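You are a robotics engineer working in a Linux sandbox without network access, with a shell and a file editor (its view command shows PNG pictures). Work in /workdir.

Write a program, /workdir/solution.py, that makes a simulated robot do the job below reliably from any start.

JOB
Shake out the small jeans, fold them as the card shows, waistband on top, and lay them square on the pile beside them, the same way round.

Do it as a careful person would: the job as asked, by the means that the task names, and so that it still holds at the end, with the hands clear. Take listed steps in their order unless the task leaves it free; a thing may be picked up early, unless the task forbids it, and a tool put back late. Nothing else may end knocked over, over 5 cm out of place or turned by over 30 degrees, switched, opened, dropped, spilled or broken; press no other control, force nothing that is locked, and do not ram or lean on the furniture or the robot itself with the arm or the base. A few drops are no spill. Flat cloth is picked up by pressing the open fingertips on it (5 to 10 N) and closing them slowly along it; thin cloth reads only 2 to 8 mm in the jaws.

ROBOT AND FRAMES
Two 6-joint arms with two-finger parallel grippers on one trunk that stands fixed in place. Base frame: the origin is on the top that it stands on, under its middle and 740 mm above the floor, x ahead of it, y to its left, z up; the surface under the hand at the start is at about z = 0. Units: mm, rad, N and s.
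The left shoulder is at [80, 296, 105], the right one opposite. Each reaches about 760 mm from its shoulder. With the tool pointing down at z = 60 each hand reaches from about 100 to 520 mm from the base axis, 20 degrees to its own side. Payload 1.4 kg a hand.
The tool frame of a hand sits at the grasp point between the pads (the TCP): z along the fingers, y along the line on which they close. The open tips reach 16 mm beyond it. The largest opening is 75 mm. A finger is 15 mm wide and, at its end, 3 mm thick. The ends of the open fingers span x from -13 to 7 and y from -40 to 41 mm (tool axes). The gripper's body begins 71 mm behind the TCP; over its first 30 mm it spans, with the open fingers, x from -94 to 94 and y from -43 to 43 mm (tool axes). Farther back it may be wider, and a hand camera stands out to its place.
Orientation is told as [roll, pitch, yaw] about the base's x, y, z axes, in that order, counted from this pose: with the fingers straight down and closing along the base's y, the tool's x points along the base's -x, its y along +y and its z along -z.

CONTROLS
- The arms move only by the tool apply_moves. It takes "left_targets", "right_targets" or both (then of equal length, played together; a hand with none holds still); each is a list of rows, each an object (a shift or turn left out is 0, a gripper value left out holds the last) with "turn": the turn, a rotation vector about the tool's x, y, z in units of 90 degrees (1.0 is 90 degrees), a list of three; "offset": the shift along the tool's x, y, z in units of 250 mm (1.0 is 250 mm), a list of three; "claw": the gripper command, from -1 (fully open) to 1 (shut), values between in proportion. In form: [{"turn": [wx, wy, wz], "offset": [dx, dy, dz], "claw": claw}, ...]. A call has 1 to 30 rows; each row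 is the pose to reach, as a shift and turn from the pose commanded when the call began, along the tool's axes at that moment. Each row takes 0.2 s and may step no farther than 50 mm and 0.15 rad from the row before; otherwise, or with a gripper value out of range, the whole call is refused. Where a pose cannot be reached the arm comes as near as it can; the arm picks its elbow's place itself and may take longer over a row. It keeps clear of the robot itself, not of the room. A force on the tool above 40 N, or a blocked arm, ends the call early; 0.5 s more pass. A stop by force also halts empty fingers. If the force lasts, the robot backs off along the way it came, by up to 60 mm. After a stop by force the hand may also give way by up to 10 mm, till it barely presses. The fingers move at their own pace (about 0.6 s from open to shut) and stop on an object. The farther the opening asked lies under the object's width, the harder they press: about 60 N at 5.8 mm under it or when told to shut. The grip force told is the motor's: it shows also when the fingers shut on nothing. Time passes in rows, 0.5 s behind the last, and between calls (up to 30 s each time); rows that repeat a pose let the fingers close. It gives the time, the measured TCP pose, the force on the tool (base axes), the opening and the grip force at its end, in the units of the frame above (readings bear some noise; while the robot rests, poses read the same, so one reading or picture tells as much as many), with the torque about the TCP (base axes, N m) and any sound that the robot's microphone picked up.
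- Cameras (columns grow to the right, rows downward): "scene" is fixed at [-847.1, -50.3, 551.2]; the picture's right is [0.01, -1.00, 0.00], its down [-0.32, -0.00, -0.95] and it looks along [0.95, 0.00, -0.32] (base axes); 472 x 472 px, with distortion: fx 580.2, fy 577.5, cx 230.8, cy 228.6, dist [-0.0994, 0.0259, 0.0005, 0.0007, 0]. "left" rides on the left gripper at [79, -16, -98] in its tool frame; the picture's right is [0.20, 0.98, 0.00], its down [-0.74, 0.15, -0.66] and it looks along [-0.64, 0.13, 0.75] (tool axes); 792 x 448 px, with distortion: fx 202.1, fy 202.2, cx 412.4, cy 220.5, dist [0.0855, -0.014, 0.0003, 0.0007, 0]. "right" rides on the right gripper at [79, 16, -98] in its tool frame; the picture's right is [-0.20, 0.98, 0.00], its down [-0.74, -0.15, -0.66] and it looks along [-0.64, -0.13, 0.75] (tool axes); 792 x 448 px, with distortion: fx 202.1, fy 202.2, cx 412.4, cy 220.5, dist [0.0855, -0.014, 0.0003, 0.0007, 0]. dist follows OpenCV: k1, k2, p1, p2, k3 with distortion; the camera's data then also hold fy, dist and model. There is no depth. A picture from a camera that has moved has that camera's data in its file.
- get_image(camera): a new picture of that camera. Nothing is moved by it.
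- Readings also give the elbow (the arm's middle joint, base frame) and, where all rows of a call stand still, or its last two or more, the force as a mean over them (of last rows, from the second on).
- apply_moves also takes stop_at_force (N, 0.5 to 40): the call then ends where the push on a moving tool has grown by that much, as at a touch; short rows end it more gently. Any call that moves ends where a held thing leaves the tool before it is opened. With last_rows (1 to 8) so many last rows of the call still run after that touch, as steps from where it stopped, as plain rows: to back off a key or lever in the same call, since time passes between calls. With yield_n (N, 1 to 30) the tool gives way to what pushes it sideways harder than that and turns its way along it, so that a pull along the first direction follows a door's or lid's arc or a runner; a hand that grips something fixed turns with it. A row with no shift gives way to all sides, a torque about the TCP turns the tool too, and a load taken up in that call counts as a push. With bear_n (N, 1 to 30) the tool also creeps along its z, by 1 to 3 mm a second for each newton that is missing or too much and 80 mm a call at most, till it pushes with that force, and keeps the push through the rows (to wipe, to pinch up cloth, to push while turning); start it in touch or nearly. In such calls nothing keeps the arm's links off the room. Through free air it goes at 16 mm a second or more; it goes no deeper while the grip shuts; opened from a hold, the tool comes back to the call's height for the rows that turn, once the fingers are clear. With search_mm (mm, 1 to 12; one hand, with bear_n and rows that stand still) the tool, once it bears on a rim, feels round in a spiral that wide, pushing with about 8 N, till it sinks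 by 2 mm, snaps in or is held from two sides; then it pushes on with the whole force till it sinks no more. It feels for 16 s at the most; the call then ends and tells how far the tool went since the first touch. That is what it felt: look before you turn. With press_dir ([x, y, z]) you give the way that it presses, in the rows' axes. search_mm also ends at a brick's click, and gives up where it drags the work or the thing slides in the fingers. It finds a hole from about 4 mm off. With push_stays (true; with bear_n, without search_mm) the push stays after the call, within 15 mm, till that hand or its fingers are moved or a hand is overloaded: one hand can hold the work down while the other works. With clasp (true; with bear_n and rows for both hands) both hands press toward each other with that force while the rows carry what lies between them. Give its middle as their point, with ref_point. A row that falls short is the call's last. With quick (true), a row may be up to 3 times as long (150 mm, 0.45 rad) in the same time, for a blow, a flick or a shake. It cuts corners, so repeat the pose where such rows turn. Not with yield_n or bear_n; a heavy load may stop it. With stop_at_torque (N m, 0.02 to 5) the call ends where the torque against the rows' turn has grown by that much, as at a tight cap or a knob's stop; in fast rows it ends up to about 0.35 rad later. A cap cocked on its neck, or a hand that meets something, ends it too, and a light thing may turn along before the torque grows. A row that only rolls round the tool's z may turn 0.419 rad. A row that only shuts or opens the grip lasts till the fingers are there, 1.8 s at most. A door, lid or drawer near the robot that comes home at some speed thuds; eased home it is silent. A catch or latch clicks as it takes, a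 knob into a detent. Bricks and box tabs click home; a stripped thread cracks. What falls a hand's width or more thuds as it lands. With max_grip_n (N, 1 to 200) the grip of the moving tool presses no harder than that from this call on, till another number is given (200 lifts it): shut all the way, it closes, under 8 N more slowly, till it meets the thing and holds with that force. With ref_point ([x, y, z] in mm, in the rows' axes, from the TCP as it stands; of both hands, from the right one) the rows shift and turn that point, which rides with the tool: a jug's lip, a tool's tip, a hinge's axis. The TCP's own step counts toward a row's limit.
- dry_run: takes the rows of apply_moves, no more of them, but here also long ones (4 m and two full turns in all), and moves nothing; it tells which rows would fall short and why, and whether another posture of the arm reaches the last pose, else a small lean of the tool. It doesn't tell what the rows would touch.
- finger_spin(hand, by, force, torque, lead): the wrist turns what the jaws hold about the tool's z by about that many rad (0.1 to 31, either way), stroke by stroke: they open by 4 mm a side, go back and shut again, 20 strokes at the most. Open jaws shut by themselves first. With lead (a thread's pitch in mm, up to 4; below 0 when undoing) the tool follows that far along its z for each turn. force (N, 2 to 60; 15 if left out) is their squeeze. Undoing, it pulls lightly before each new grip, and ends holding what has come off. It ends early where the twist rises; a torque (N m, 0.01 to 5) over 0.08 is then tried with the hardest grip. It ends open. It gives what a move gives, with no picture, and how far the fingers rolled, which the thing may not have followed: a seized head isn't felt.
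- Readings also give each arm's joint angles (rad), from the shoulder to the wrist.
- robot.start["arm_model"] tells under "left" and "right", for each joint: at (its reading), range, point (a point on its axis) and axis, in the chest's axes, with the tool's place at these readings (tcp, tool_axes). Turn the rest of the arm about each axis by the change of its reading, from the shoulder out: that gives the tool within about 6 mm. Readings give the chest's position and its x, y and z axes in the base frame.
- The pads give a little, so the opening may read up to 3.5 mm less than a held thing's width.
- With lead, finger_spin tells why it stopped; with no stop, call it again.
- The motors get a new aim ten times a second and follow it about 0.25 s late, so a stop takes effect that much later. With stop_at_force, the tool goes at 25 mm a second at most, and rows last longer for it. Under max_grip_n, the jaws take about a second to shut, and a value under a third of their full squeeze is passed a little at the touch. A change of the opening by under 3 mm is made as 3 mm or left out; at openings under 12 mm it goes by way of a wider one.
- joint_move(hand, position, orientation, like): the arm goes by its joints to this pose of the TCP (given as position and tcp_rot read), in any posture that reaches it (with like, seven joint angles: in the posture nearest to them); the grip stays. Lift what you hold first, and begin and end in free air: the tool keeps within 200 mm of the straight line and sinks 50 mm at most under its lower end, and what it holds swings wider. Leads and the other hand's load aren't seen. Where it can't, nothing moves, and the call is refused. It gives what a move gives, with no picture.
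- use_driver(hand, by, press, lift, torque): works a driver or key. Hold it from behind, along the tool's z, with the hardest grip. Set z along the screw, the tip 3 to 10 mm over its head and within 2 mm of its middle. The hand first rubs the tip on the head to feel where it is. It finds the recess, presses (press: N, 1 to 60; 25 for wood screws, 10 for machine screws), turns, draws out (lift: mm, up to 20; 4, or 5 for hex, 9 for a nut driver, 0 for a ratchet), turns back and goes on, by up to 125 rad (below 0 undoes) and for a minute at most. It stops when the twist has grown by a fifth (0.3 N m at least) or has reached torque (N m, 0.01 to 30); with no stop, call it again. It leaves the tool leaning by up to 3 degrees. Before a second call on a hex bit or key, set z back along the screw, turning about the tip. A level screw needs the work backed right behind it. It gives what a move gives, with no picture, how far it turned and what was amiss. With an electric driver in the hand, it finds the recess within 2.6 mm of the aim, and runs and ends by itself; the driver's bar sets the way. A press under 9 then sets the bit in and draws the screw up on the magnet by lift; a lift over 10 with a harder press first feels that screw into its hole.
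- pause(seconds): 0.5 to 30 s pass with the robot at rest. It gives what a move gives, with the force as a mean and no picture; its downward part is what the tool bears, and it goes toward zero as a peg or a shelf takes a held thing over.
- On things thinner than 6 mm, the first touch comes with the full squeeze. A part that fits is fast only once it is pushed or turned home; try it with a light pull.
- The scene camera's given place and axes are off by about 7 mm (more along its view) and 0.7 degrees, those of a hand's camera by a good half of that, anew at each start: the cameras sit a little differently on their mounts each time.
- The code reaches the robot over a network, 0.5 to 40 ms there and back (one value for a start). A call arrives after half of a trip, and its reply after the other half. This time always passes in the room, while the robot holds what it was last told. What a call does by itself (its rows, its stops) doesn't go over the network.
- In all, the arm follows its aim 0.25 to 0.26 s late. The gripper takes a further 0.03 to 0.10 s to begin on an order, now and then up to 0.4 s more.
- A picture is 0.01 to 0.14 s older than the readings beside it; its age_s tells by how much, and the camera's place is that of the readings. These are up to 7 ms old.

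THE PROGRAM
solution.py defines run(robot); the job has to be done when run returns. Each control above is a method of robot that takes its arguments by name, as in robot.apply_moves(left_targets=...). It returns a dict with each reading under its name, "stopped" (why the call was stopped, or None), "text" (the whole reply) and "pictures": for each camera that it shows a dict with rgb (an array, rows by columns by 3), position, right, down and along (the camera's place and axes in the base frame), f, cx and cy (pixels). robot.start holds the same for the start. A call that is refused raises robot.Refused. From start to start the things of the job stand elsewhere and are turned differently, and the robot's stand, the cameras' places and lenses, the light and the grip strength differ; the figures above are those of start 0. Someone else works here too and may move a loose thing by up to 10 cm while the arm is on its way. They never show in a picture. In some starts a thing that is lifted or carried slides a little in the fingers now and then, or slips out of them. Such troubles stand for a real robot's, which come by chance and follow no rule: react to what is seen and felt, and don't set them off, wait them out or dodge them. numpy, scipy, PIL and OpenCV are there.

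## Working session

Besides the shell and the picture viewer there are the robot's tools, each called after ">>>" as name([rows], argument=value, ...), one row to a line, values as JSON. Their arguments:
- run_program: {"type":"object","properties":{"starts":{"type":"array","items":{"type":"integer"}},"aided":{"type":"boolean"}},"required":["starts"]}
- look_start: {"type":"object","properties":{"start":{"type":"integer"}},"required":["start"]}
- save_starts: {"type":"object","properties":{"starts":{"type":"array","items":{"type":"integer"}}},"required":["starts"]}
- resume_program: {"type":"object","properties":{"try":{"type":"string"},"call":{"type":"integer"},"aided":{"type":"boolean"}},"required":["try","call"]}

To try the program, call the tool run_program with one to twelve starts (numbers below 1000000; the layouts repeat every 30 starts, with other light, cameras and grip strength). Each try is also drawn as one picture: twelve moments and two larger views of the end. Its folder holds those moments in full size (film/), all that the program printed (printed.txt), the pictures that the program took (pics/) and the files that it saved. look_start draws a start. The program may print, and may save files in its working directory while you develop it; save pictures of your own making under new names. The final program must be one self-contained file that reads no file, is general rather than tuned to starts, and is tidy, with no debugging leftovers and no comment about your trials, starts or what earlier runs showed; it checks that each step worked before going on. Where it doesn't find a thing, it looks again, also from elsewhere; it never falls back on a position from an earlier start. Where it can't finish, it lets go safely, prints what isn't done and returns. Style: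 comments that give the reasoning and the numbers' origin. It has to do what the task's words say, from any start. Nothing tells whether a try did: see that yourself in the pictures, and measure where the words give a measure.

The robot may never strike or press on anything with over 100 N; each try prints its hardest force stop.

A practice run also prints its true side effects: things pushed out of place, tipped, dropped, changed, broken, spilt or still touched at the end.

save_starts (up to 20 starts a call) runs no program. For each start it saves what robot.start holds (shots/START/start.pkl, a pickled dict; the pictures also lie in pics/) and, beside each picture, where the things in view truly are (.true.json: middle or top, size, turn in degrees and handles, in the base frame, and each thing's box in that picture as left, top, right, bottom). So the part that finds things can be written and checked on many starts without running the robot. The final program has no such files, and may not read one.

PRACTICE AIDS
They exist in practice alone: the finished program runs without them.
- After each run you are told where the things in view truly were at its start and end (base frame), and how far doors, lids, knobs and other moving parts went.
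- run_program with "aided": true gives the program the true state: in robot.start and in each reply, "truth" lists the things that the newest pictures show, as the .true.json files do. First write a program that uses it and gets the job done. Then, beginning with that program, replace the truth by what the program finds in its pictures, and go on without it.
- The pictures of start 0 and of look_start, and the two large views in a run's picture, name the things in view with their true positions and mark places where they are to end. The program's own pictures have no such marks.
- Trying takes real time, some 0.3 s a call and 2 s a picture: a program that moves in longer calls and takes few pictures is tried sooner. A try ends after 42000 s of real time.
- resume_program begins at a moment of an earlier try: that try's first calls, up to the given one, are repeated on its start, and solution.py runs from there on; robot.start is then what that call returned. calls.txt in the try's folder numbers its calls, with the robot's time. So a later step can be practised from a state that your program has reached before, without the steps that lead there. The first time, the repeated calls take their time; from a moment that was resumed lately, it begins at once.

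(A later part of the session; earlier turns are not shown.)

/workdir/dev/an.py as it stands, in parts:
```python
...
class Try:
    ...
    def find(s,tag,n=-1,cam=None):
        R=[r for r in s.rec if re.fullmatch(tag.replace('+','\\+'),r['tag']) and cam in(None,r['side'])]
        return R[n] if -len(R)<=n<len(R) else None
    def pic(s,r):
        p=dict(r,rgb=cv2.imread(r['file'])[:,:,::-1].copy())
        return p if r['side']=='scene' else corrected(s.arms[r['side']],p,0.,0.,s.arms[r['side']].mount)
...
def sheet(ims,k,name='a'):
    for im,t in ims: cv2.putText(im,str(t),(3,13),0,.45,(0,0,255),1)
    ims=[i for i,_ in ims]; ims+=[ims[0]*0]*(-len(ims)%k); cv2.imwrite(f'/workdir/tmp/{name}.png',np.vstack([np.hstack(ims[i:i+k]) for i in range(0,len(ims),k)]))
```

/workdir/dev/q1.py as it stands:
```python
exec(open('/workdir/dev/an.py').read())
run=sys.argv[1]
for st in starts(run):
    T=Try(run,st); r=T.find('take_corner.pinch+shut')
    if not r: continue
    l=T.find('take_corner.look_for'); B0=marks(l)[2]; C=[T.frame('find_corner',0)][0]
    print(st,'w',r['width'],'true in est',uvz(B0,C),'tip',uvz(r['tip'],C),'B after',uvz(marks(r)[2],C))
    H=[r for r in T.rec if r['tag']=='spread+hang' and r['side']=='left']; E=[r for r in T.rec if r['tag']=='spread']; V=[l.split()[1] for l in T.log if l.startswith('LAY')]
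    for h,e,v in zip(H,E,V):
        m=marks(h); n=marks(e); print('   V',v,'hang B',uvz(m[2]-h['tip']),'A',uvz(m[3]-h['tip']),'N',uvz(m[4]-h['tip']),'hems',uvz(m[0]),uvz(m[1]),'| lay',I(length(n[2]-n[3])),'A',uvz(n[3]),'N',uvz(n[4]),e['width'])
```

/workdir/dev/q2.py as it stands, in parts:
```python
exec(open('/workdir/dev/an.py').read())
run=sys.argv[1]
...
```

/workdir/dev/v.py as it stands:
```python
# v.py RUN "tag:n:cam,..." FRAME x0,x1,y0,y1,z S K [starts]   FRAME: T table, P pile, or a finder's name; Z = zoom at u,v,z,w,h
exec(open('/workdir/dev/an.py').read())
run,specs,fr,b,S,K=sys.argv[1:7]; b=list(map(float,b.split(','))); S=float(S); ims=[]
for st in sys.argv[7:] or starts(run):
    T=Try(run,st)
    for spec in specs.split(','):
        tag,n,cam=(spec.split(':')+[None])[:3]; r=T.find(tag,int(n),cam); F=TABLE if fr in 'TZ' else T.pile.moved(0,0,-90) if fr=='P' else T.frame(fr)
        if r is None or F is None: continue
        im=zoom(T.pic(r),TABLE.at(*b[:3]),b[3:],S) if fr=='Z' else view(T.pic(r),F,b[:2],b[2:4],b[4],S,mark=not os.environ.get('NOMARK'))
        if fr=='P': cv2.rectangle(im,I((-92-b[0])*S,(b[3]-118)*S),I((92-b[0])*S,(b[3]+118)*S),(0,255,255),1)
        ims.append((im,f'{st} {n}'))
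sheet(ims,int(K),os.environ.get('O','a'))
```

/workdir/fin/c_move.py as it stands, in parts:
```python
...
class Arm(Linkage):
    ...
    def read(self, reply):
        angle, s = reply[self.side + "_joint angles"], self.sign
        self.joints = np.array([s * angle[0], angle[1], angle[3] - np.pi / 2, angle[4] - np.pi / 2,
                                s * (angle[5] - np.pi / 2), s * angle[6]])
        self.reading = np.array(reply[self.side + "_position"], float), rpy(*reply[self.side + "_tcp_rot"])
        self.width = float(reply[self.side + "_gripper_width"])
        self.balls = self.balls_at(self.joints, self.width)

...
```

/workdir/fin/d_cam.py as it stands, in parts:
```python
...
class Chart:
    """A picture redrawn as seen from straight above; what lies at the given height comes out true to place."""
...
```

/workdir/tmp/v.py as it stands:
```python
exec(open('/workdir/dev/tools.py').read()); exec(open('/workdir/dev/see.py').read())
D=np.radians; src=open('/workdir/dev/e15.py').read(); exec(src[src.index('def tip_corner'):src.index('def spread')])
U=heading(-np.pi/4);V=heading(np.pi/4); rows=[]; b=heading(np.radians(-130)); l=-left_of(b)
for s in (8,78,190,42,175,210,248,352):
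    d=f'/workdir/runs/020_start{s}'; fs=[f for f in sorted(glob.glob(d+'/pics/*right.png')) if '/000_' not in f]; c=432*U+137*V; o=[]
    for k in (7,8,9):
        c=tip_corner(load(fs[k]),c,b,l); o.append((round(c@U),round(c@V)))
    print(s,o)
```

```bash
cd /workdir && grep "^LAY\|PEEL\|opening_angle" runs/029_*/log.txt | cut -c1-200; python3 dev/q1.py 029
```

```text
runs/029_start127/log.txt:PEEL 1 103 [84, -153, 0]
runs/029_start127/log.txt:SEE opening_angle 157
runs/029_start127/log.txt:LAY 1 [167] None
runs/029_start127/log.txt:SEE opening_angle 181
runs/029_start127/log.txt:LAY 3 [164] None
runs/029_start127/log.txt:SEE opening_angle 95.9
runs/029_start127/log.txt:LAY 5 [221] [512, 53, 0]
runs/029_start127/log.txt:SEE opening_angle 91
runs/029_start127/log.txt:LAY 6 [224] [496, 55, 0]
runs/029_start157/log.txt:PEEL 2 103 [81, -160, 0]
runs/029_start157/log.txt:SEE opening_angle 72.1
runs/029_start157/log.txt:LAY 3 [216] [479, 24, 0]
runs/029_start157/log.txt:SEE opening_angle 85.2
runs/029_start157/log.txt:LAY 5 [218] [499, 38, 0]
runs/029_start157/log.txt:SEE opening_angle 82.2
runs/029_start157/log.txt:LAY 6 [221] [491, 40, 0]
runs/029_start157/log.txt:SEE opening_angle 80
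runs/029_start157/log.txt:LAY 1 [223] [483, 64, 0]
runs/029_start194/log.txt:PEEL 0 189 [406, -127, 0]
runs/029_start2/log.txt:PEEL 0 189 [394, -106, 0]
runs/029_start2/log.txt:SEE opening_angle 132
runs/029_start2/log.txt:LAY 1 [166] None
runs/029_start2/log.txt:SEE opening_angle 92.4
runs/029_start2/log.txt:LAY 3 [219] [491, 36, 0]
runs/029_start2/log.txt:SEE opening_angle 83.6
runs/029_start2/log.txt:LAY 5 [219] [516, 47, 0]
runs/029_start2/log.txt:SEE opening_angle 79.5
runs/029_start2/log.txt:LAY 6 [219] [509, 48, 0]
runs/029_start224/log.txt:PEEL 1 107 [84, -155, 0]
runs/029_start224/log.txt:SEE opening_angle 86.3
runs/029_start224/log.txt:LAY 6 [219] [484, 45, 0]
runs/029_start224/log.txt:SEE opening_angle 84.5
runs/029_start224/log.txt:LAY 1 [220] [484, 69, 0]
runs/029_start224/log.txt:SEE opening_angle 89.8
runs/029_start224/log.txt:LAY 3 [217] [495, 30, 0]
runs/029_start224/log.txt:SEE opening_angle 87.8
runs/029_start224/log.txt:LAY 5 [217] [510, 41, 0]
runs/029_start254/log.txt:PEEL 2 103 [67, -146, 0]
runs/029_start254/log.txt:SEE opening_angle 101
runs/029_start254/log.txt:LAY 1 [216] [455, 67, 0]
runs/029_start254/log.txt:SEE opening_angle 104
runs/029_start254/log.txt:LAY 3 [216] [476, 34, 0]
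runs/029_start254/log.txt:SEE opening_angle 109
runs/029_start254/log.txt:LAY 5 [213] None
runs/029_start254/log.txt:SEE opening_angle 99.2
runs/029_start254/log.txt:LAY 6 [218] [479, 41, 0]
runs/029_start301/log.txt:PEEL 1 105 [84, -178, 0]
runs/029_start301/log.txt:SEE opening_angle 98.7
runs/029_start301/log.txt:LAY 5 [214] [510, 39, 0]
runs/029_start301/log.txt:SEE opening_angle 95.9
runs/029_start301/log.txt:LAY 6 [217] [501, 48, 0]
runs/029_start301/log.txt:SEE opening_angle 96.6
runs/029_start301/log.txt:LAY 1 [218] [480, 69, 0]
runs/029_start301/log.txt:SEE opening_angle 97.1
runs/029_start301/log.txt:LAY 3 [217] [500, 35, 0]
runs/029_start32/log.txt:PEEL 1 109 [80, -172, 0]
runs/029_start32/log.txt:SEE opening_angle 133
runs/029_start32/log.txt:LAY 3 [185] None
runs/029_start32/log.txt:SEE opening_angle 91.1
runs/029_start32/log.txt:LAY 5 [217] [502, 43, 0]
runs/029_start32/log.txt:SEE opening_angle 86.1
runs/029_start32/log.txt:LAY 6 [218] [503, 46, 0]
runs/029_start32/log.txt:SEE opening_angle 95.3
runs/029_start32/log.txt:LAY 1 [213] [482, 65, 0]
runs/029_start341/log.txt:PEEL 2 101 [79, -152, 0]
runs/029_start341/log.txt:SEE opening_angle 106
runs/029_start341/log.txt:LAY 6 [215] None
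runs/029_start341/log.txt:SEE opening_angle 139
runs/029_start341/log.txt:LAY 1 [189] None
runs/029_start341/log.txt:SEE opening_angle 101
runs/029_start341/log.txt:LAY 3 [219] [501, 35, 0]
runs/029_start341/log.txt:SEE opening_angle 101
runs/029_start341/log.txt:LAY 5 [221] [513, 47, 0]
runs/029_start62/log.txt:PEEL 2 103 [53, -159, 0]
runs/029_start66/log.txt:SEE opening_angle 81
runs/029_start66/log.txt:LAY 5 [217] [503, 44, 0]
runs/029_start66/log.txt:SEE opening_angle 85.4
runs/029_start66/log.txt:LAY 6 [220] [494, 45, 0]
runs/029_start66/log.txt:SEE opening_angle 90.8
runs/029_start66/log.txt:LAY 1 [224] [490, 71, 0]
runs/029_start66/log.txt:SEE opening_angle 89.1
runs/029_start66/log.txt:LAY 3 [224] [512, 39, 0]
runs/029_start97/log.txt:PEEL 0 183 [399, -110, 0]
runs/029_start97/log.txt:SEE opening_angle 141
runs/029_start97/log.txt:LAY 6 [168] None
runs/029_start97/log.txt:SEE opening_angle 156
runs/029_start97/log.txt:LAY 1 [170] None
runs/029_start97/log.txt:SEE opening_angle 163
runs/029_start97/log.txt:LAY 3 [169] None
runs/029_start97/log.txt:SEE opening_angle 115
runs/029_start97/log.txt:LAY 5 [224] None
2 w 3.5 true in est [5, 2, 11] tip [8, 16, 2] B after [8, 5, 2]
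   V 1 hang B [4, 8, -1] A [32, -46, -188] N [18, -23, -93] hems [85, 34, 7] [34, 124, 39] | lay [166] A [430, 13, 2] N [460, -52, 6] 3.2
   V 3 hang B [5, 9, 0] A [12, -45, -190] N [15, -24, -94] hems [84, -13, 7] [97, 146, 41] | lay [219] A [480, 40, 8] N [470, -78, 4] 3.2
   V 5 hang B [5, 7, -1] A [23, -57, -198] N [21, -23, -98] hems [104, -16, 7] [114, 159, 41] | lay [219] A [507, 50, 6] N [487, -69, 7] 3.2
   V 6 hang B [6, 8, 0] A [23, -55, -202] N [22, -24, -99] hems [104, -15, 7] [115, 151, 42] | lay [219] A [497, 53, 7] N [480, -66, 6] 3.2
32 w 2.6 true in est [7, 2, 11] tip [7, 18, 1] B after [7, 6, 2]
   V 3 hang B [4, 6, 0] A [27, -23, -197] N [20, -13, -102] hems [160, -4, 6] [49, 136, 45] | lay [185] A [363, -30, 2] N [414, -101, 1] 2.6
   V 5 hang B [6, 8, 0] A [36, -11, -201] N [22, -7, -102] hems [167, -6, 6] [54, 138, 50] | lay [217] A [490, 50, 10] N [484, -66, 12] 2.6
   V 6 hang B [6, 8, 1] A [38, -23, -205] N [21, -15, -102] hems [158, -8, 7] [57, 141, 44] | lay [218] A [493, 52, 9] N [480, -66, 6] 2.6
   V 1 hang B [6, 8, 0] A [42, -15, -206] N [23, -12, -103] hems [151, -12, 7] [69, 141, 47] | lay [213] A [475, 68, 6] N [466, -45, 6] 2.6
66 w 3.2 true in est [5, 4, 12] tip [9, 16, -2] B after [9, 7, 2]
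   V 5 hang B [2, 8, 3] A [37, -26, -193] N [25, -11, -97] hems [179, 11, 6] [58, 147, 48] | lay [217] A [496, 48, 10] N [485, -68, 9] 3.0
   V 6 hang B [4, 8, 4] A [55, -14, -199] N [29, -8, -97] hems [171, -10, 6] [62, 144, 47] | lay [220] A [486, 51, 11] N [482, -68, 12] 3.0
   V 1 hang B [3, 8, 4] A [60, -1, -201] N [30, -2, -97] hems [156, -18, 7] [78, 158, 48] | lay [224] A [491, 70, 4] N [479, -51, 8] 2.9
   V 3 hang B [3, 7, 4] A [53, -16, -204] N [26, -10, -98] hems [151, -21, 7] [80, 151, 45] | lay [224] A [514, 36, 4] N [491, -83, 7] 2.9
97 w 3.5 true in est [4, -1, 11] tip [7, 13, 0] B after [6, 2, 1]
   V 6 hang B [3, 7, 2] A [34, -37, -195] N [22, -21, -99] hems [126, 0, 7] [34, 127, 41] | lay [168] A [451, -1, 2] N [480, -62, 11] 3.2
   V 1 hang B [3, 7, 2] A [43, -24, -198] N [28, -13, -100] hems [124, -19, 7] [74, 155, 49] | lay [170] A [431, 13, 2] N [477, -40, 25] 3.2
   V 3 hang B [4, 7, 2] A [47, -27, -197] N [27, -15, -99] hems [120, -19, 7] [95, 151, 47] | lay [169] A [453, -16, 2] N [490, -74, 25] 3.0
   V 5 hang B [3, 8, 2] A [35, -38, -195] N [26, -18, -98] hems [107, -8, 7] [95, 165, 46] | lay [224] A [511, 55, 13] N [496, -61, 11] 2.5
127 w 3.6 true in est [7, 4, 11] tip [8, 15, 2] B after [7, 8, 1]
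   V 1 hang B [-2, 5, -4] A [7, -44, -202] N [11, -24, -107] hems [140, -13, 7] [72, 156, 32] | lay [167] A [441, 18, 2] N [475, -44, 15] 1.8
   V 3 hang B [-2, 6, -4] A [39, -28, -203] N [25, -12, -104] hems [145, -25, 7] [76, 141, 39] | lay [164] A [460, -18, 2] N [488, -81, 11] 1.8
   V 5 hang B [-1, 5, -3] A [18, -42, -200] N [21, -20, -104] hems [148, -35, 7] [67, 145, 38] | lay [221] A [508, 53, 5] N [489, -65, 9] 1.8
   V 6 hang B [-1, 6, -4] A [50, -20, -210] N [27, -8, -105] hems [138, -39, 7] [72, 141, 40] | lay [224] A [489, 58, 6] N [479, -62, 9] 1.8
157 w 3.1 true in est [4, 3, 11] tip [11, 15, 3] B after [9, 3, 9]
   V 3 hang B [5, -1, -6] A [43, -10, -193] N [24, 3, -98] hems [163, -5, 6] [33, 128, 45] | lay [216] A [472, 33, 10] N [465, -86, 5] 3.1
   V 5 hang B [7, 0, -5] A [50, 1, -201] N [26, 12, -99] hems [173, -12, 7] [38, 129, 43] | lay [218] A [489, 48, 11] N [484, -68, 12] 3.1
   V 6 hang B [6, -1, -6] A [48, -5, -205] N [28, 7, -102] hems [169, -19, 7] [52, 129, 40] | lay [221] A [484, 49, 10] N [474, -69, 6] 3.1
   V 1 hang B [8, -2, -6] A [56, 2, -205] N [32, 9, -102] hems [161, -20, 7] [57, 145, 40] | lay [223] A [479, 69, 8] N [470, -49, 7] 3.1
224 w 3.4 true in est [4, 4, 11] tip [10, 14, 3] B after [9, 7, 2]
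   V 6 hang B [-2, 8, -3] A [14, -29, -201] N [13, -15, -105] hems [156, -3, 6] [54, 146, 50] | lay [219] A [478, 51, 10] N [469, -67, 5] 3.1
   V 1 hang B [-1, 9, -2] A [44, -21, -205] N [24, -13, -104] hems [148, -20, 6] [81, 158, 49] | lay [220] A [479, 73, 10] N [467, -46, 6] 2.9
   V 3 hang B [-1, 9, -1] A [38, -35, -207] N [22, -18, -103] hems [144, -25, 7] [67, 144, 47] | lay [217] A [489, 35, 10] N [475, -82, 6] 2.7
   V 5 hang B [-1, 9, -2] A [36, -34, -208] N [22, -16, -103] hems [134, -32, 7] [78, 152, 46] | lay [217] A [503, 48, 9] N [488, -69, 10] 2.7
254 w 3.2 true in est [7, 1, 11] tip [9, 15, 1] B after [8, 5, 2]
   V 1 hang B [1, 5, 0] A [20, -33, -191] N [16, -14, -94] hems [140, -3, 6] [73, 162, 47] | lay [216] A [470, 67, 8] N [460, -52, 5] 3.1
   V 3 hang B [2, 6, 0] A [42, -27, -197] N [22, -10, -94] hems [141, -14, 7] [78, 163, 44] | lay [216] A [489, 34, 8] N [472, -85, 4] 3.1
   V 5 hang B [1, 7, 0] A [44, -33, -199] N [24, -13, -95] hems [136, -15, 7] [77, 159, 47] | lay [213] A [503, 44, 9] N [489, -73, 14] 3.1
   V 6 hang B [1, 6, 0] A [40, -33, -203] N [21, -15, -97] hems [132, -24, 7] [76, 153, 46] | lay [218] A [484, 51, 11] N [477, -67, 9] 3.1
301 w 3.1 true in est [6, 2, 11] tip [8, 16, 1] B after [6, 7, 2]
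   V 5 hang B [4, 9, 3] A [23, -34, -187] N [21, -12, -92] hems [138, -6, 5] [94, 163, 48] | lay [214] A [507, 46, 8] N [488, -71, 13] 3.1
   V 6 hang B [6, 9, 2] A [44, -26, -195] N [29, -6, -93] hems [134, -23, 6] [87, 158, 45] | lay [217] A [499, 50, 5] N [479, -68, 6] 3.0
   V 1 hang B [5, 10, 2] A [43, -26, -200] N [27, -8, -95] hems [132, -28, 7] [90, 149, 42] | lay [218] A [481, 69, 4] N [468, -49, 7] 3.1
   V 3 hang B [6, 9, 3] A [50, -23, -202] N [31, -8, -97] hems [127, -34, 7] [94, 146, 41] | lay [217] A [500, 35, 3] N [479, -83, 6] 3.0
341 w 3.6 true in est [7, 2, 11] tip [9, 16, 0] B after [8, 4, 2]
   V 6 hang B [5, -3, 0] A [23, -45, -193] N [18, -24, -96] hems [166, -21, 6] [76, 139, 40] | lay [215] A [506, 45, 4] N [484, -73, 5] 3.4
   V 1 hang B [4, -2, -1] A [56, -30, -202] N [28, -20, -98] hems [158, -37, 6] [88, 136, 42] | lay [189] A [472, 37, 2] N [476, -49, 9] 3.2
   V 3 hang B [5, -2, -1] A [66, -24, -204] N [33, -20, -101] hems [151, -44, 6] [93, 139, 41] | lay [219] A [507, 33, 2] N [486, -85, 6] 3.2
   V 5 hang B [4, -3, -1] A [64, -28, -205] N [33, -22, -101] hems [144, -41, 6] [100, 142, 43] | lay [221] A [519, 48, 4] N [500, -69, 12] 3.2
```

```bash
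cd /workdir; grep -v "^  move" runs/029_start62/log.txt | cut -c1-220 | tail -42; python3 dev/v.py 029 "take_corner.look_for:0" T 0,650,-220,300,8 0.6 4
```

```text
PIC 2 survey right tip [265, 49, 237] w 14.1 [[345, -171, 10], [295, 104, 5], [288, 94, 8], [170, 112, 2], [232, 173, 3]] top 74.0
PIC 3 survey right tip [249, 113, 309] w 14.1 [[345, -171, 10], [295, 104, 5], [288, 94, 8], [170, 112, 2], [232, 173, 3]] top 74.0
CAL right True [-0.  -0.5 -0.2 -2.5 -0.9  0.6] [-11.1  -3.2  -1.2]
PIC 4 survey left tip [461, 17, 321] w 14.1 [[345, -171, 10], [295, 104, 5], [288, 94, 8], [170, 112, 2], [232, 173, 3]] top 74.0
PIC 5 survey left tip [461, 17, 321] w 14.1 [[345, -171, 10], [295, 104, 5], [288, 94, 8], [170, 112, 2], [232, 173, 3]] top 74.0
PIC 6 survey left tip [461, 17, 321] w 14.1 [[345, -171, 10], [295, 104, 5], [288, 94, 8], [170, 112, 2], [232, 173, 3]] top 74.0
PIC 7 survey left tip [461, 17, 321] w 14.1 [[345, -171, 10], [295, 104, 5], [288, 94, 8], [170, 112, 2], [232, 173, 3]] top 74.0
CAL left True [ 0.  -0.2  0.1  2.  -0.7  2.2] [ 6.1  3.9 -1.2]
SEE find_card (F[313, 251]@0 230)
SEE pile_top 69
SEE find_pile (F[689, 8]@90 232 182 69)
PIC 8 peel.look_at_jeans right tip [220, 148, 314] w 14.1 [[345, -171, 10], [295, 104, 5], [288, 94, 8], [170, 112, 2], [232, 173, 3]] top 74.0
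SEE heap_axes F[217, 52]@129
SEE outermost [342, 151, 0]
PEEL 2 103 [53, -159, 0]
  plan peel.pinch gap [22] tip [0, 0, 0, 0, 0, 0, 0, 1, 0] turn ['3/3/4', '0/0/0', '0/0/0', '0/0/0', '1/0/1', '14/34/37', '11/23/25', '4/14/14', '5/21/21']
PIC 9 peel.pinch right tip [303, 115, 94] w 14.1 [[345, -171, 10], [295, 104, 5], [288, 94, 8], [170, 112, 2], [232, 173, 3]] top 74.0
SEE changed 0
HELD peel.pinch 5.2
PIC 10 peel.pinch+shut right tip [299, 122, 5] w 5.2 [[345, -171, 9], [288, 108, 3], [288, 93, 8], [170, 112, 2], [233, 171, 3]] top 77.0
PIC 11 peel+f left tip [54, -155, 46] w 4.8 [[345, -171, 9], [66, -160, 38], [288, 92, 12], [170, 112, 2], [233, 172, 4]] top 74.0
PIC 12 peel+free left tip [53, -157, 127] w 50.0 [[345, -171, 9], [81, -204, 25], [288, 93, 11], [170, 112, 2], [233, 172, 4]] top 73.0
PIC 13 take_corner.look_for right tip [285, 231, 144] w 14.1 [[345, -171, 9], [81, -204, 25], [288, 93, 11], [170, 112, 2], [233, 172, 4]] top 73.0
SEE find_corner None
PIC 14 take_corner.look_for right tip [295, 159, 203] w 14.1 [[345, -171, 9], [81, -204, 25], [288, 93, 11], [170, 112, 2], [233, 172, 4]] top 73.0
SEE find_corner None
PIC 15 take_corner.look_for right tip [311, 247, 247] w 14.1 [[345, -171, 9], [81, -204, 25], [288, 93, 11], [170, 112, 2], [233, 172, 4]] top 73.0
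SEE find_corner None
Traceback (most recent call last):
  File "solution.py", line 1210, in run
    _run(Spy(robot))
    ~~~~^^^^^^^^^^^^
  File "solution.py", line 1142, in run
    take_corner(right, peel(right, survey(left, right)))
    ~~~~~~~~~~~^^^^^^^^^^^^^^^^^^^^^^^^^^^^^^^^^^^^^^^^^
  File "solution.py", line 969, in take_corner
    chart, corner = look_for(arm, corner.area((-40, 180), (-30, 90), 5), find, "the waistband")
                    ~~~~~~~~^^^^^^^^^^^^^^^^^^^^^^^^^^^^^^^^^^^^^^^^^^^^^^^^^^^^^^^^^^^^^^^^^^^
  File "solution.py", line 555, in look_for
    raise Trouble("%s was not found" % name)
<run_path>.Trouble: the waistband was not found
```

View /workdir/tmp/a.png

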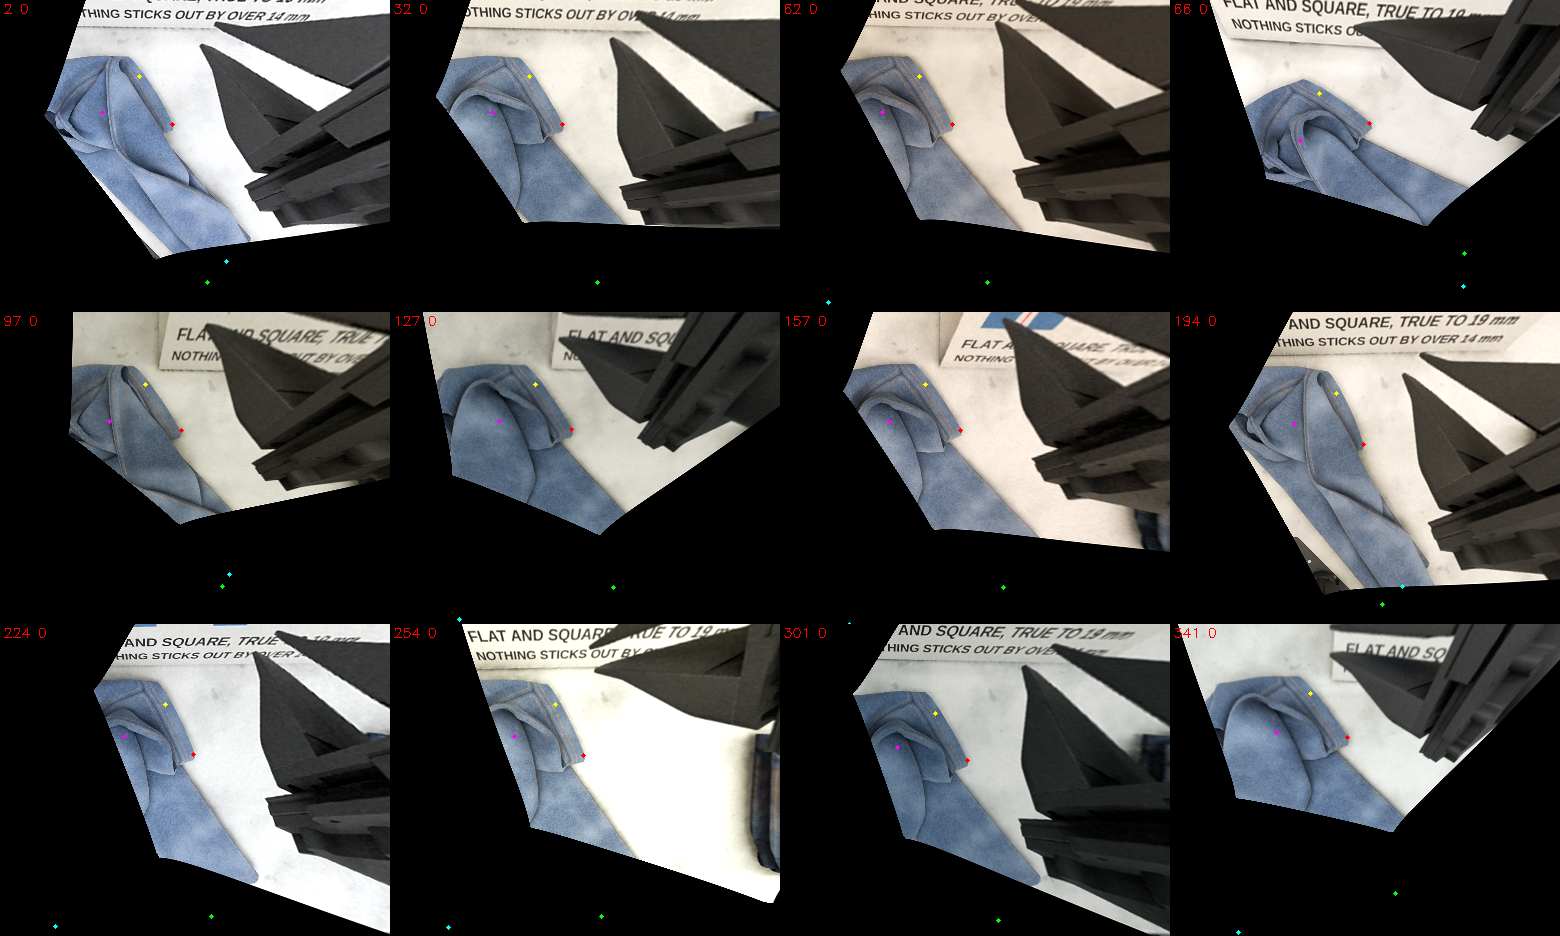

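```bash
cd /workdir && cat > dev/q3.py <<'E'
exec(open('/workdir/dev/an.py').read())
ims=[]
for run,st in (('029',62),('029',32),('029',97),('029',157)):
    T=Try(run,st); p=T.pic(T.find('take_corner.look_for',0)); c=Chart(p,8.)
    f=lambda a:cv2.resize(np.ascontiguousarray(np.swapaxes(a,0,1)[::-1][100:300,130:330]),None,fx=2,fy=2,interpolation=0)
    ims+=[(f(c.rgb[...,::-1].astype(np.uint8)),st),(cv2.applyColorMap(f(np.clip((c.blue+.2)*300,0,255).astype(np.uint8)),cv2.COLORMAP_JET),''),(f(np.dstack([c.denim.astype(np.uint8)*255]*3)),''),(cv2.applyColorMap(f(np.clip(c.light*200,0,255).astype(np.uint8)),cv2.COLORMAP_JET),'')]
sheet(ims,4)
E
python3 dev/q3.py
```

```text
(no output)
```

View /workdir/tmp/a.png

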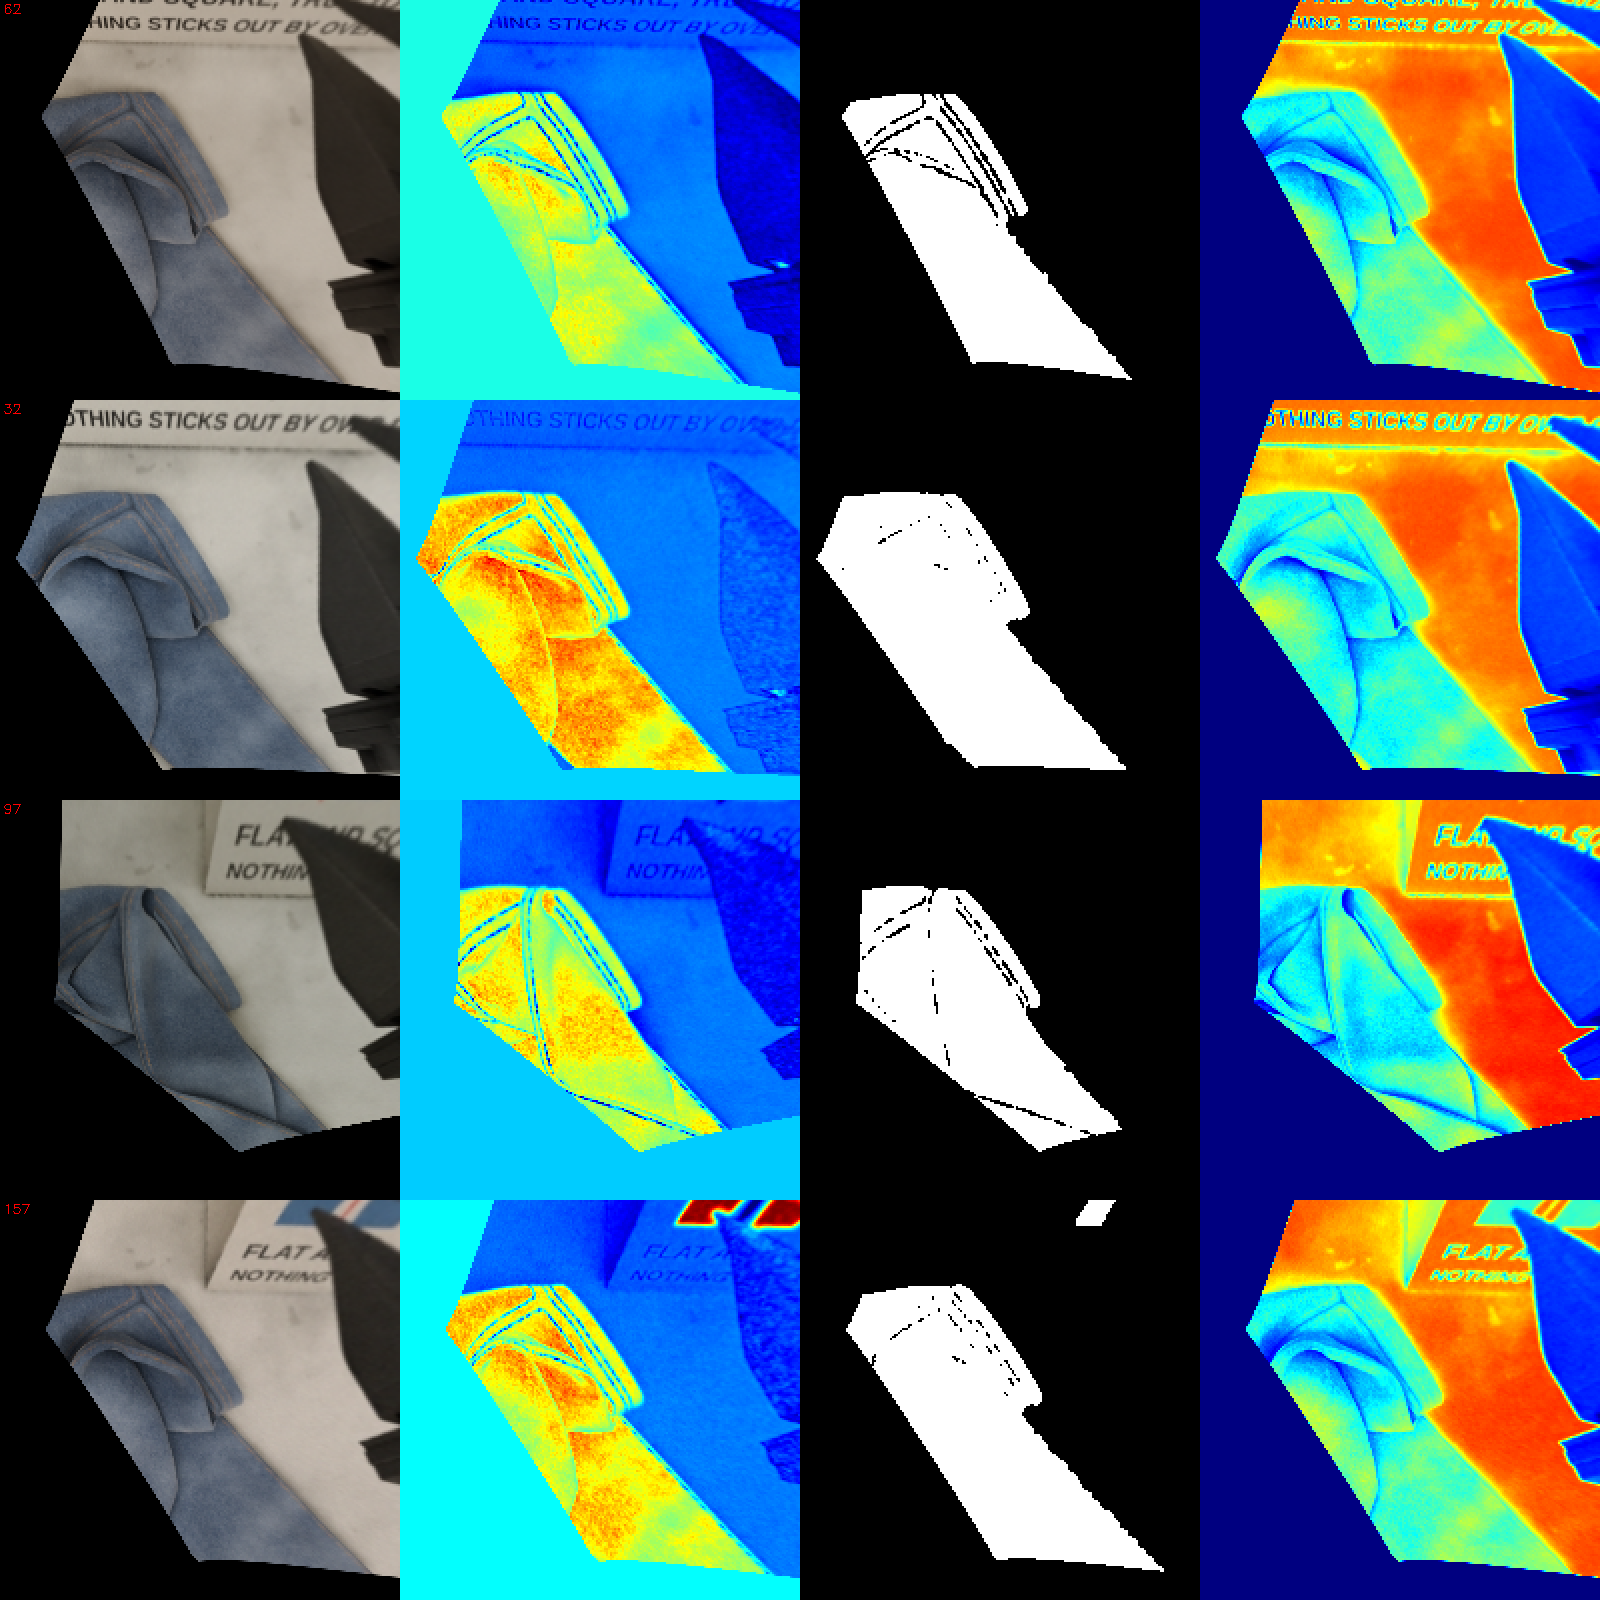

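```bash
cd /workdir && grep "^END" runs/028_*/log.txt | cut -c1-900; cat dev/q2.py; python3 dev/q2.py 028; python3 dev/v.py 028 "lay_on_pile.look_at_jeans:0" find_legs 0,480,-60,230,15 1.0 3; O=b python3 dev/v.py 028 "run:-1" P -160,160,-180,180,95 1.2 4 163 226 257 349
```

```text
runs/028_start129/log.txt:END {'name': 'small jeans', 'centre': [433.0, -432.0, 69.0], 'corners': [[375.0, -336.0, 32.0], [292.0, -493.0, 43.0], [527.0, -506.0, 84.0], [562.0, -393.0, 110.0]], 'top_z': 119.0, 'own_corners': [[441.0, -456.0, 89.0], [450.0, -464.0, 93.0], [359.0, -437.0, 1.0], [361.0, -475.0, 2.0]], 'lies_open': 0.23, 'neck': [442.0, -387.0, 1.0]}
runs/028_start163/log.txt:END {'name': 'small jeans', 'centre': [471.0, -474.0, 92.0], 'corners': [[479.0, -355.0, 83.0], [324.0, -508.0, 83.0], [434.0, -618.0, 93.0], [598.0, -414.0, 89.0]], 'top_z': 131.0, 'own_corners': [[447.0, -479.0, 82.0], [424.0, -478.0, 79.0], [515.0, -381.0, 131.0], [503.0, -381.0, 116.0]], 'lies_open': 0.23, 'neck': [594.0, -446.0, 100.0]}
runs/028_start226/log.txt:END {'name': 'small jeans', 'centre': [475.0, -473.0, 93.0], 'corners': [[498.0, -341.0, 85.0], [330.0, -513.0, 98.0], [436.0, -615.0, 92.0], [605.0, -451.0, 93.0]], 'top_z': 127.0, 'own_corners': [[428.0, -462.0, 79.0], [436.0, -482.0, 82.0], [534.0, -382.0, 116.0], [518.0, -385.0, 111.0]], 'lies_open': 0.23, 'neck': [602.0, -450.0, 85.0]}
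runs/028_start257/log.txt:END {'name': 'small jeans', 'centre': [486.0, -481.0, 94.0], 'corners': [[499.0, -354.0, 80.0], [343.0, -517.0, 85.0], [479.0, -624.0, 97.0], [609.0, -435.0, 112.0]], 'top_z': 128.0, 'own_corners': [[410.0, -482.0, 79.0], [422.0, -519.0, 79.0], [513.0, -379.0, 128.0], [530.0, -375.0, 104.0]], 'lies_open': 0.22, 'neck': [604.0, -431.0, 118.0]}
runs/028_start329/log.txt:END {'name': 'small jeans', 'centre': [484.0, -484.0, 94.0], 'corners': [[318.0, -489.0, 72.0], [414.0, -604.0, 101.0], [618.0, -488.0, 94.0], [523.0, -374.0, 104.0]], 'top_z': 139.0, 'own_corners': [[451.0, -493.0, 78.0], [430.0, -484.0, 87.0], [534.0, -385.0, 113.0], [531.0, -382.0, 100.0]], 'lies_open': 0.24, 'neck': [587.0, -475.0, 116.0]}
runs/028_start349/log.txt:END {'name': 'small jeans', 'centre': [488.0, -487.0, 95.0], 'corners': [[492.0, -363.0, 86.0], [351.0, -536.0, 91.0], [495.0, -630.0, 98.0], [605.0, -425.0, 106.0]], 'top_z': 133.0, 'own_corners': [[424.0, -491.0, 86.0], [439.0, -512.0, 82.0], [511.0, -381.0, 130.0], [504.0, -376.0, 116.0]], 'lies_open': 0.22, 'neck': [602.0, -424.0, 114.0]}
exec(open('/workdir/dev/an.py').read())
run=sys.argv[1]
for st in starts(run):
    T=Try(run,st); F=T.frame('find_legs'); L=T.frame('lane_in')
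    if not F: continue
    h=T.find('run+hang',-1,'left'); m=marks(h); O=Frame((0,0),L.angle); print(st,T.log[0],'hang B',uvz(m[2]-h['tip'],O),'A',uvz(m[3]-h['tip'],O),'N',uvz(m[4]-h['tip'],O),'hems',uvz(m[0]-h['tip']*[1,1,0],O),uvz(m[1]-h['tip']*[1,1,0],O))
    for r in [T.find('fold_waist_back+f'),T.find('fold_waist_back+free')]+[r for r in T.rec if r['tag']=='lay_on_pile.pinch+shut']:
        print('   ',r['tag'][-6:],'tip',uvz(r['tip'],F),'B,A,N',[uvz(k,F) for k in marks(r)[2:]],r['width'],[uvz(k,F)[:2] for k in r['truth']['corners']])
34 PAR az 150 fold 0 hang B [6, -2, -6] A [0, -4, 1] N [47, 39, -31] hems [6, -28, 2] [44, -72, 10]
    back+f tip [200, 47, 39] B,A,N [[190, 38, 51], [187, 40, 43], [184, 129, 43]] 7.1 [[7, 2], [405, 25], [374, 191], [0, 103]]
    k+free tip [208, 11, 156] B,A,N [[194, 40, 38], [188, 32, 23], [181, 134, 39]] 32.2 [[7, 2], [409, 25], [377, 193], [0, 103]]
129 PAR az 150 fold 1 hang B [-6, 4, 6] A [-1, -1, 6] N [-4, 93, -32] hems [-52, -61, 17] [13, -49, 17]
    back+f tip [198, 47, 39] B,A,N [[188, 48, 41], [188, 42, 45], [213, 143, 33]] 5.9 [[-2, 4], [397, -30], [411, 143], [38, 146]]
    k+free tip [205, 12, 154] B,A,N [[193, 46, 26], [189, 36, 26], [213, 147, 31]] 31.9 [[-2, 4], [403, -31], [414, 144], [38, 146]]
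    h+shut tip [199, 80, 9] B,A,N [[192, 51, 21], [196, 35, 22], [210, 143, 22]] 8.0 [[27, 30], [404, -32], [411, 143], [78, 154]]
    h+shut tip [201, 80, 10] B,A,N [[211, 41, 23], [212, 28, 24], [220, 140, 25]] 8.7 [[63, 24], [424, -30], [428, 145], [112, 143]]
    h+shut tip [200, 79, 8] B,A,N [[221, 41, 24], [222, 23, 22], [225, 140, 26]] 10.1 [[78, 38], [434, -28], [439, 148], [127, 145]]
163 PAR az 170 fold 1 hang B [12, -3, 4] A [10, -6, 6] N [60, 22, -39] hems [-18, -41, 26] [6, -100, 37]
    back+f tip [199, 45, 36] B,A,N [[195, 35, 50], [196, 37, 44], [193, 143, 28]] 5.2 [[28, 2], [419, -9], [418, 141], [18, 150]]
    k+free tip [207, 8, 149] B,A,N [[195, 41, 37], [195, 35, 26], [192, 146, 27]] 32.2 [[28, 2], [419, -9], [418, 144], [17, 150]]
    h+shut tip [205, 82, 13] B,A,N [[207, 44, 40], [203, 39, 26], [191, 144, 27]] 10.2 [[60, 13], [407, -16], [418, 141], [62, 152]]
226 PAR az 150 fold 1 hang B [-7, 5, 6] A [-7, 3, 15] N [71, 38, -36] hems [-84, -51, 36] [-6, -59, 22]
    back+f tip [198, 49, 39] B,A,N [[191, 51, 38], [181, 52, 33], [194, 155, 20]] 4.0 [[-1, 5], [410, -6], [421, 141], [9, 110]]
    k+free tip [204, 11, 150] B,A,N [[191, 57, 26], [182, 54, 16], [194, 164, 16]] 32.0 [[-1, 5], [409, -5], [424, 141], [9, 110]]
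    h+shut tip [204, 84, 15] B,A,N [[204, 59, 35], [200, 53, 24], [190, 158, 20]] 10.4 [[34, 43], [412, -3], [422, 143], [67, 144]]
257 PAR az 170 fold 2 hang B [12, -4, 2] A [-5, -2, 22] N [7, 77, -26] hems [-61, -107, 43] [-16, -73, 19]
    back+f tip [193, 52, 45] B,A,N [[181, 38, 59], [165, 54, 40], [184, 139, 36]] 6.2 [[3, 0], [391, -12], [392, 160], [4, 131]]
    k+free tip [197, 13, 154] B,A,N [[185, 41, 40], [168, 45, 18], [182, 143, 34]] 32.2 [[3, 0], [392, -14], [396, 161], [4, 131]]
    h+shut tip [202, 82, 14] B,A,N [[206, 38, 46], [188, 51, 37], [189, 138, 49]] 11.6 [[45, 3], [390, -13], [392, 161], [42, 129]]
296 PAR az 134 fold 2 hang B [-13, -3, 4] A [-7, -10, 3] N [36, 61, -21] hems [-135, -24, 26] [13, -41, 18]
    back+f tip [192, 54, 41] B,A,N [[187, 55, 41], [186, 46, 48], [195, 142, 11]] 8.0 [[-3, -1], [399, 31], [396, 207], [35, 198]]
    k+free tip [196, 22, 159] B,A,N [[187, 58, 20], [187, 30, 11], [194, 142, 10]] 32.1 [[-3, -1], [399, 30], [400, 207], [35, 198]]
349 PAR az 170 fold 2 hang B [4, 2, -9] A [0, -1, -2] N [15, 75, -26] hems [-65, -76, 21] [31, -64, 19]
    back+f tip [193, 50, 40] B,A,N [[182, 38, 51], [180, 40, 43], [179, 133, 37]] 6.8 [[-3, 8], [398, 1], [390, 171], [6, 112]]
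    k+free tip [202, 17, 157] B,A,N [[188, 40, 40], [183, 34, 27], [175, 137, 34]] 31.9 [[-3, 8], [401, 1], [396, 172], [6, 112]]
    h+shut tip [201, 90, 19] B,A,N [[207, 45, 48], [194, 39, 37], [185, 138, 56]] 13.6 [[36, 38], [396, 0], [391, 172], [61, 139]]
```

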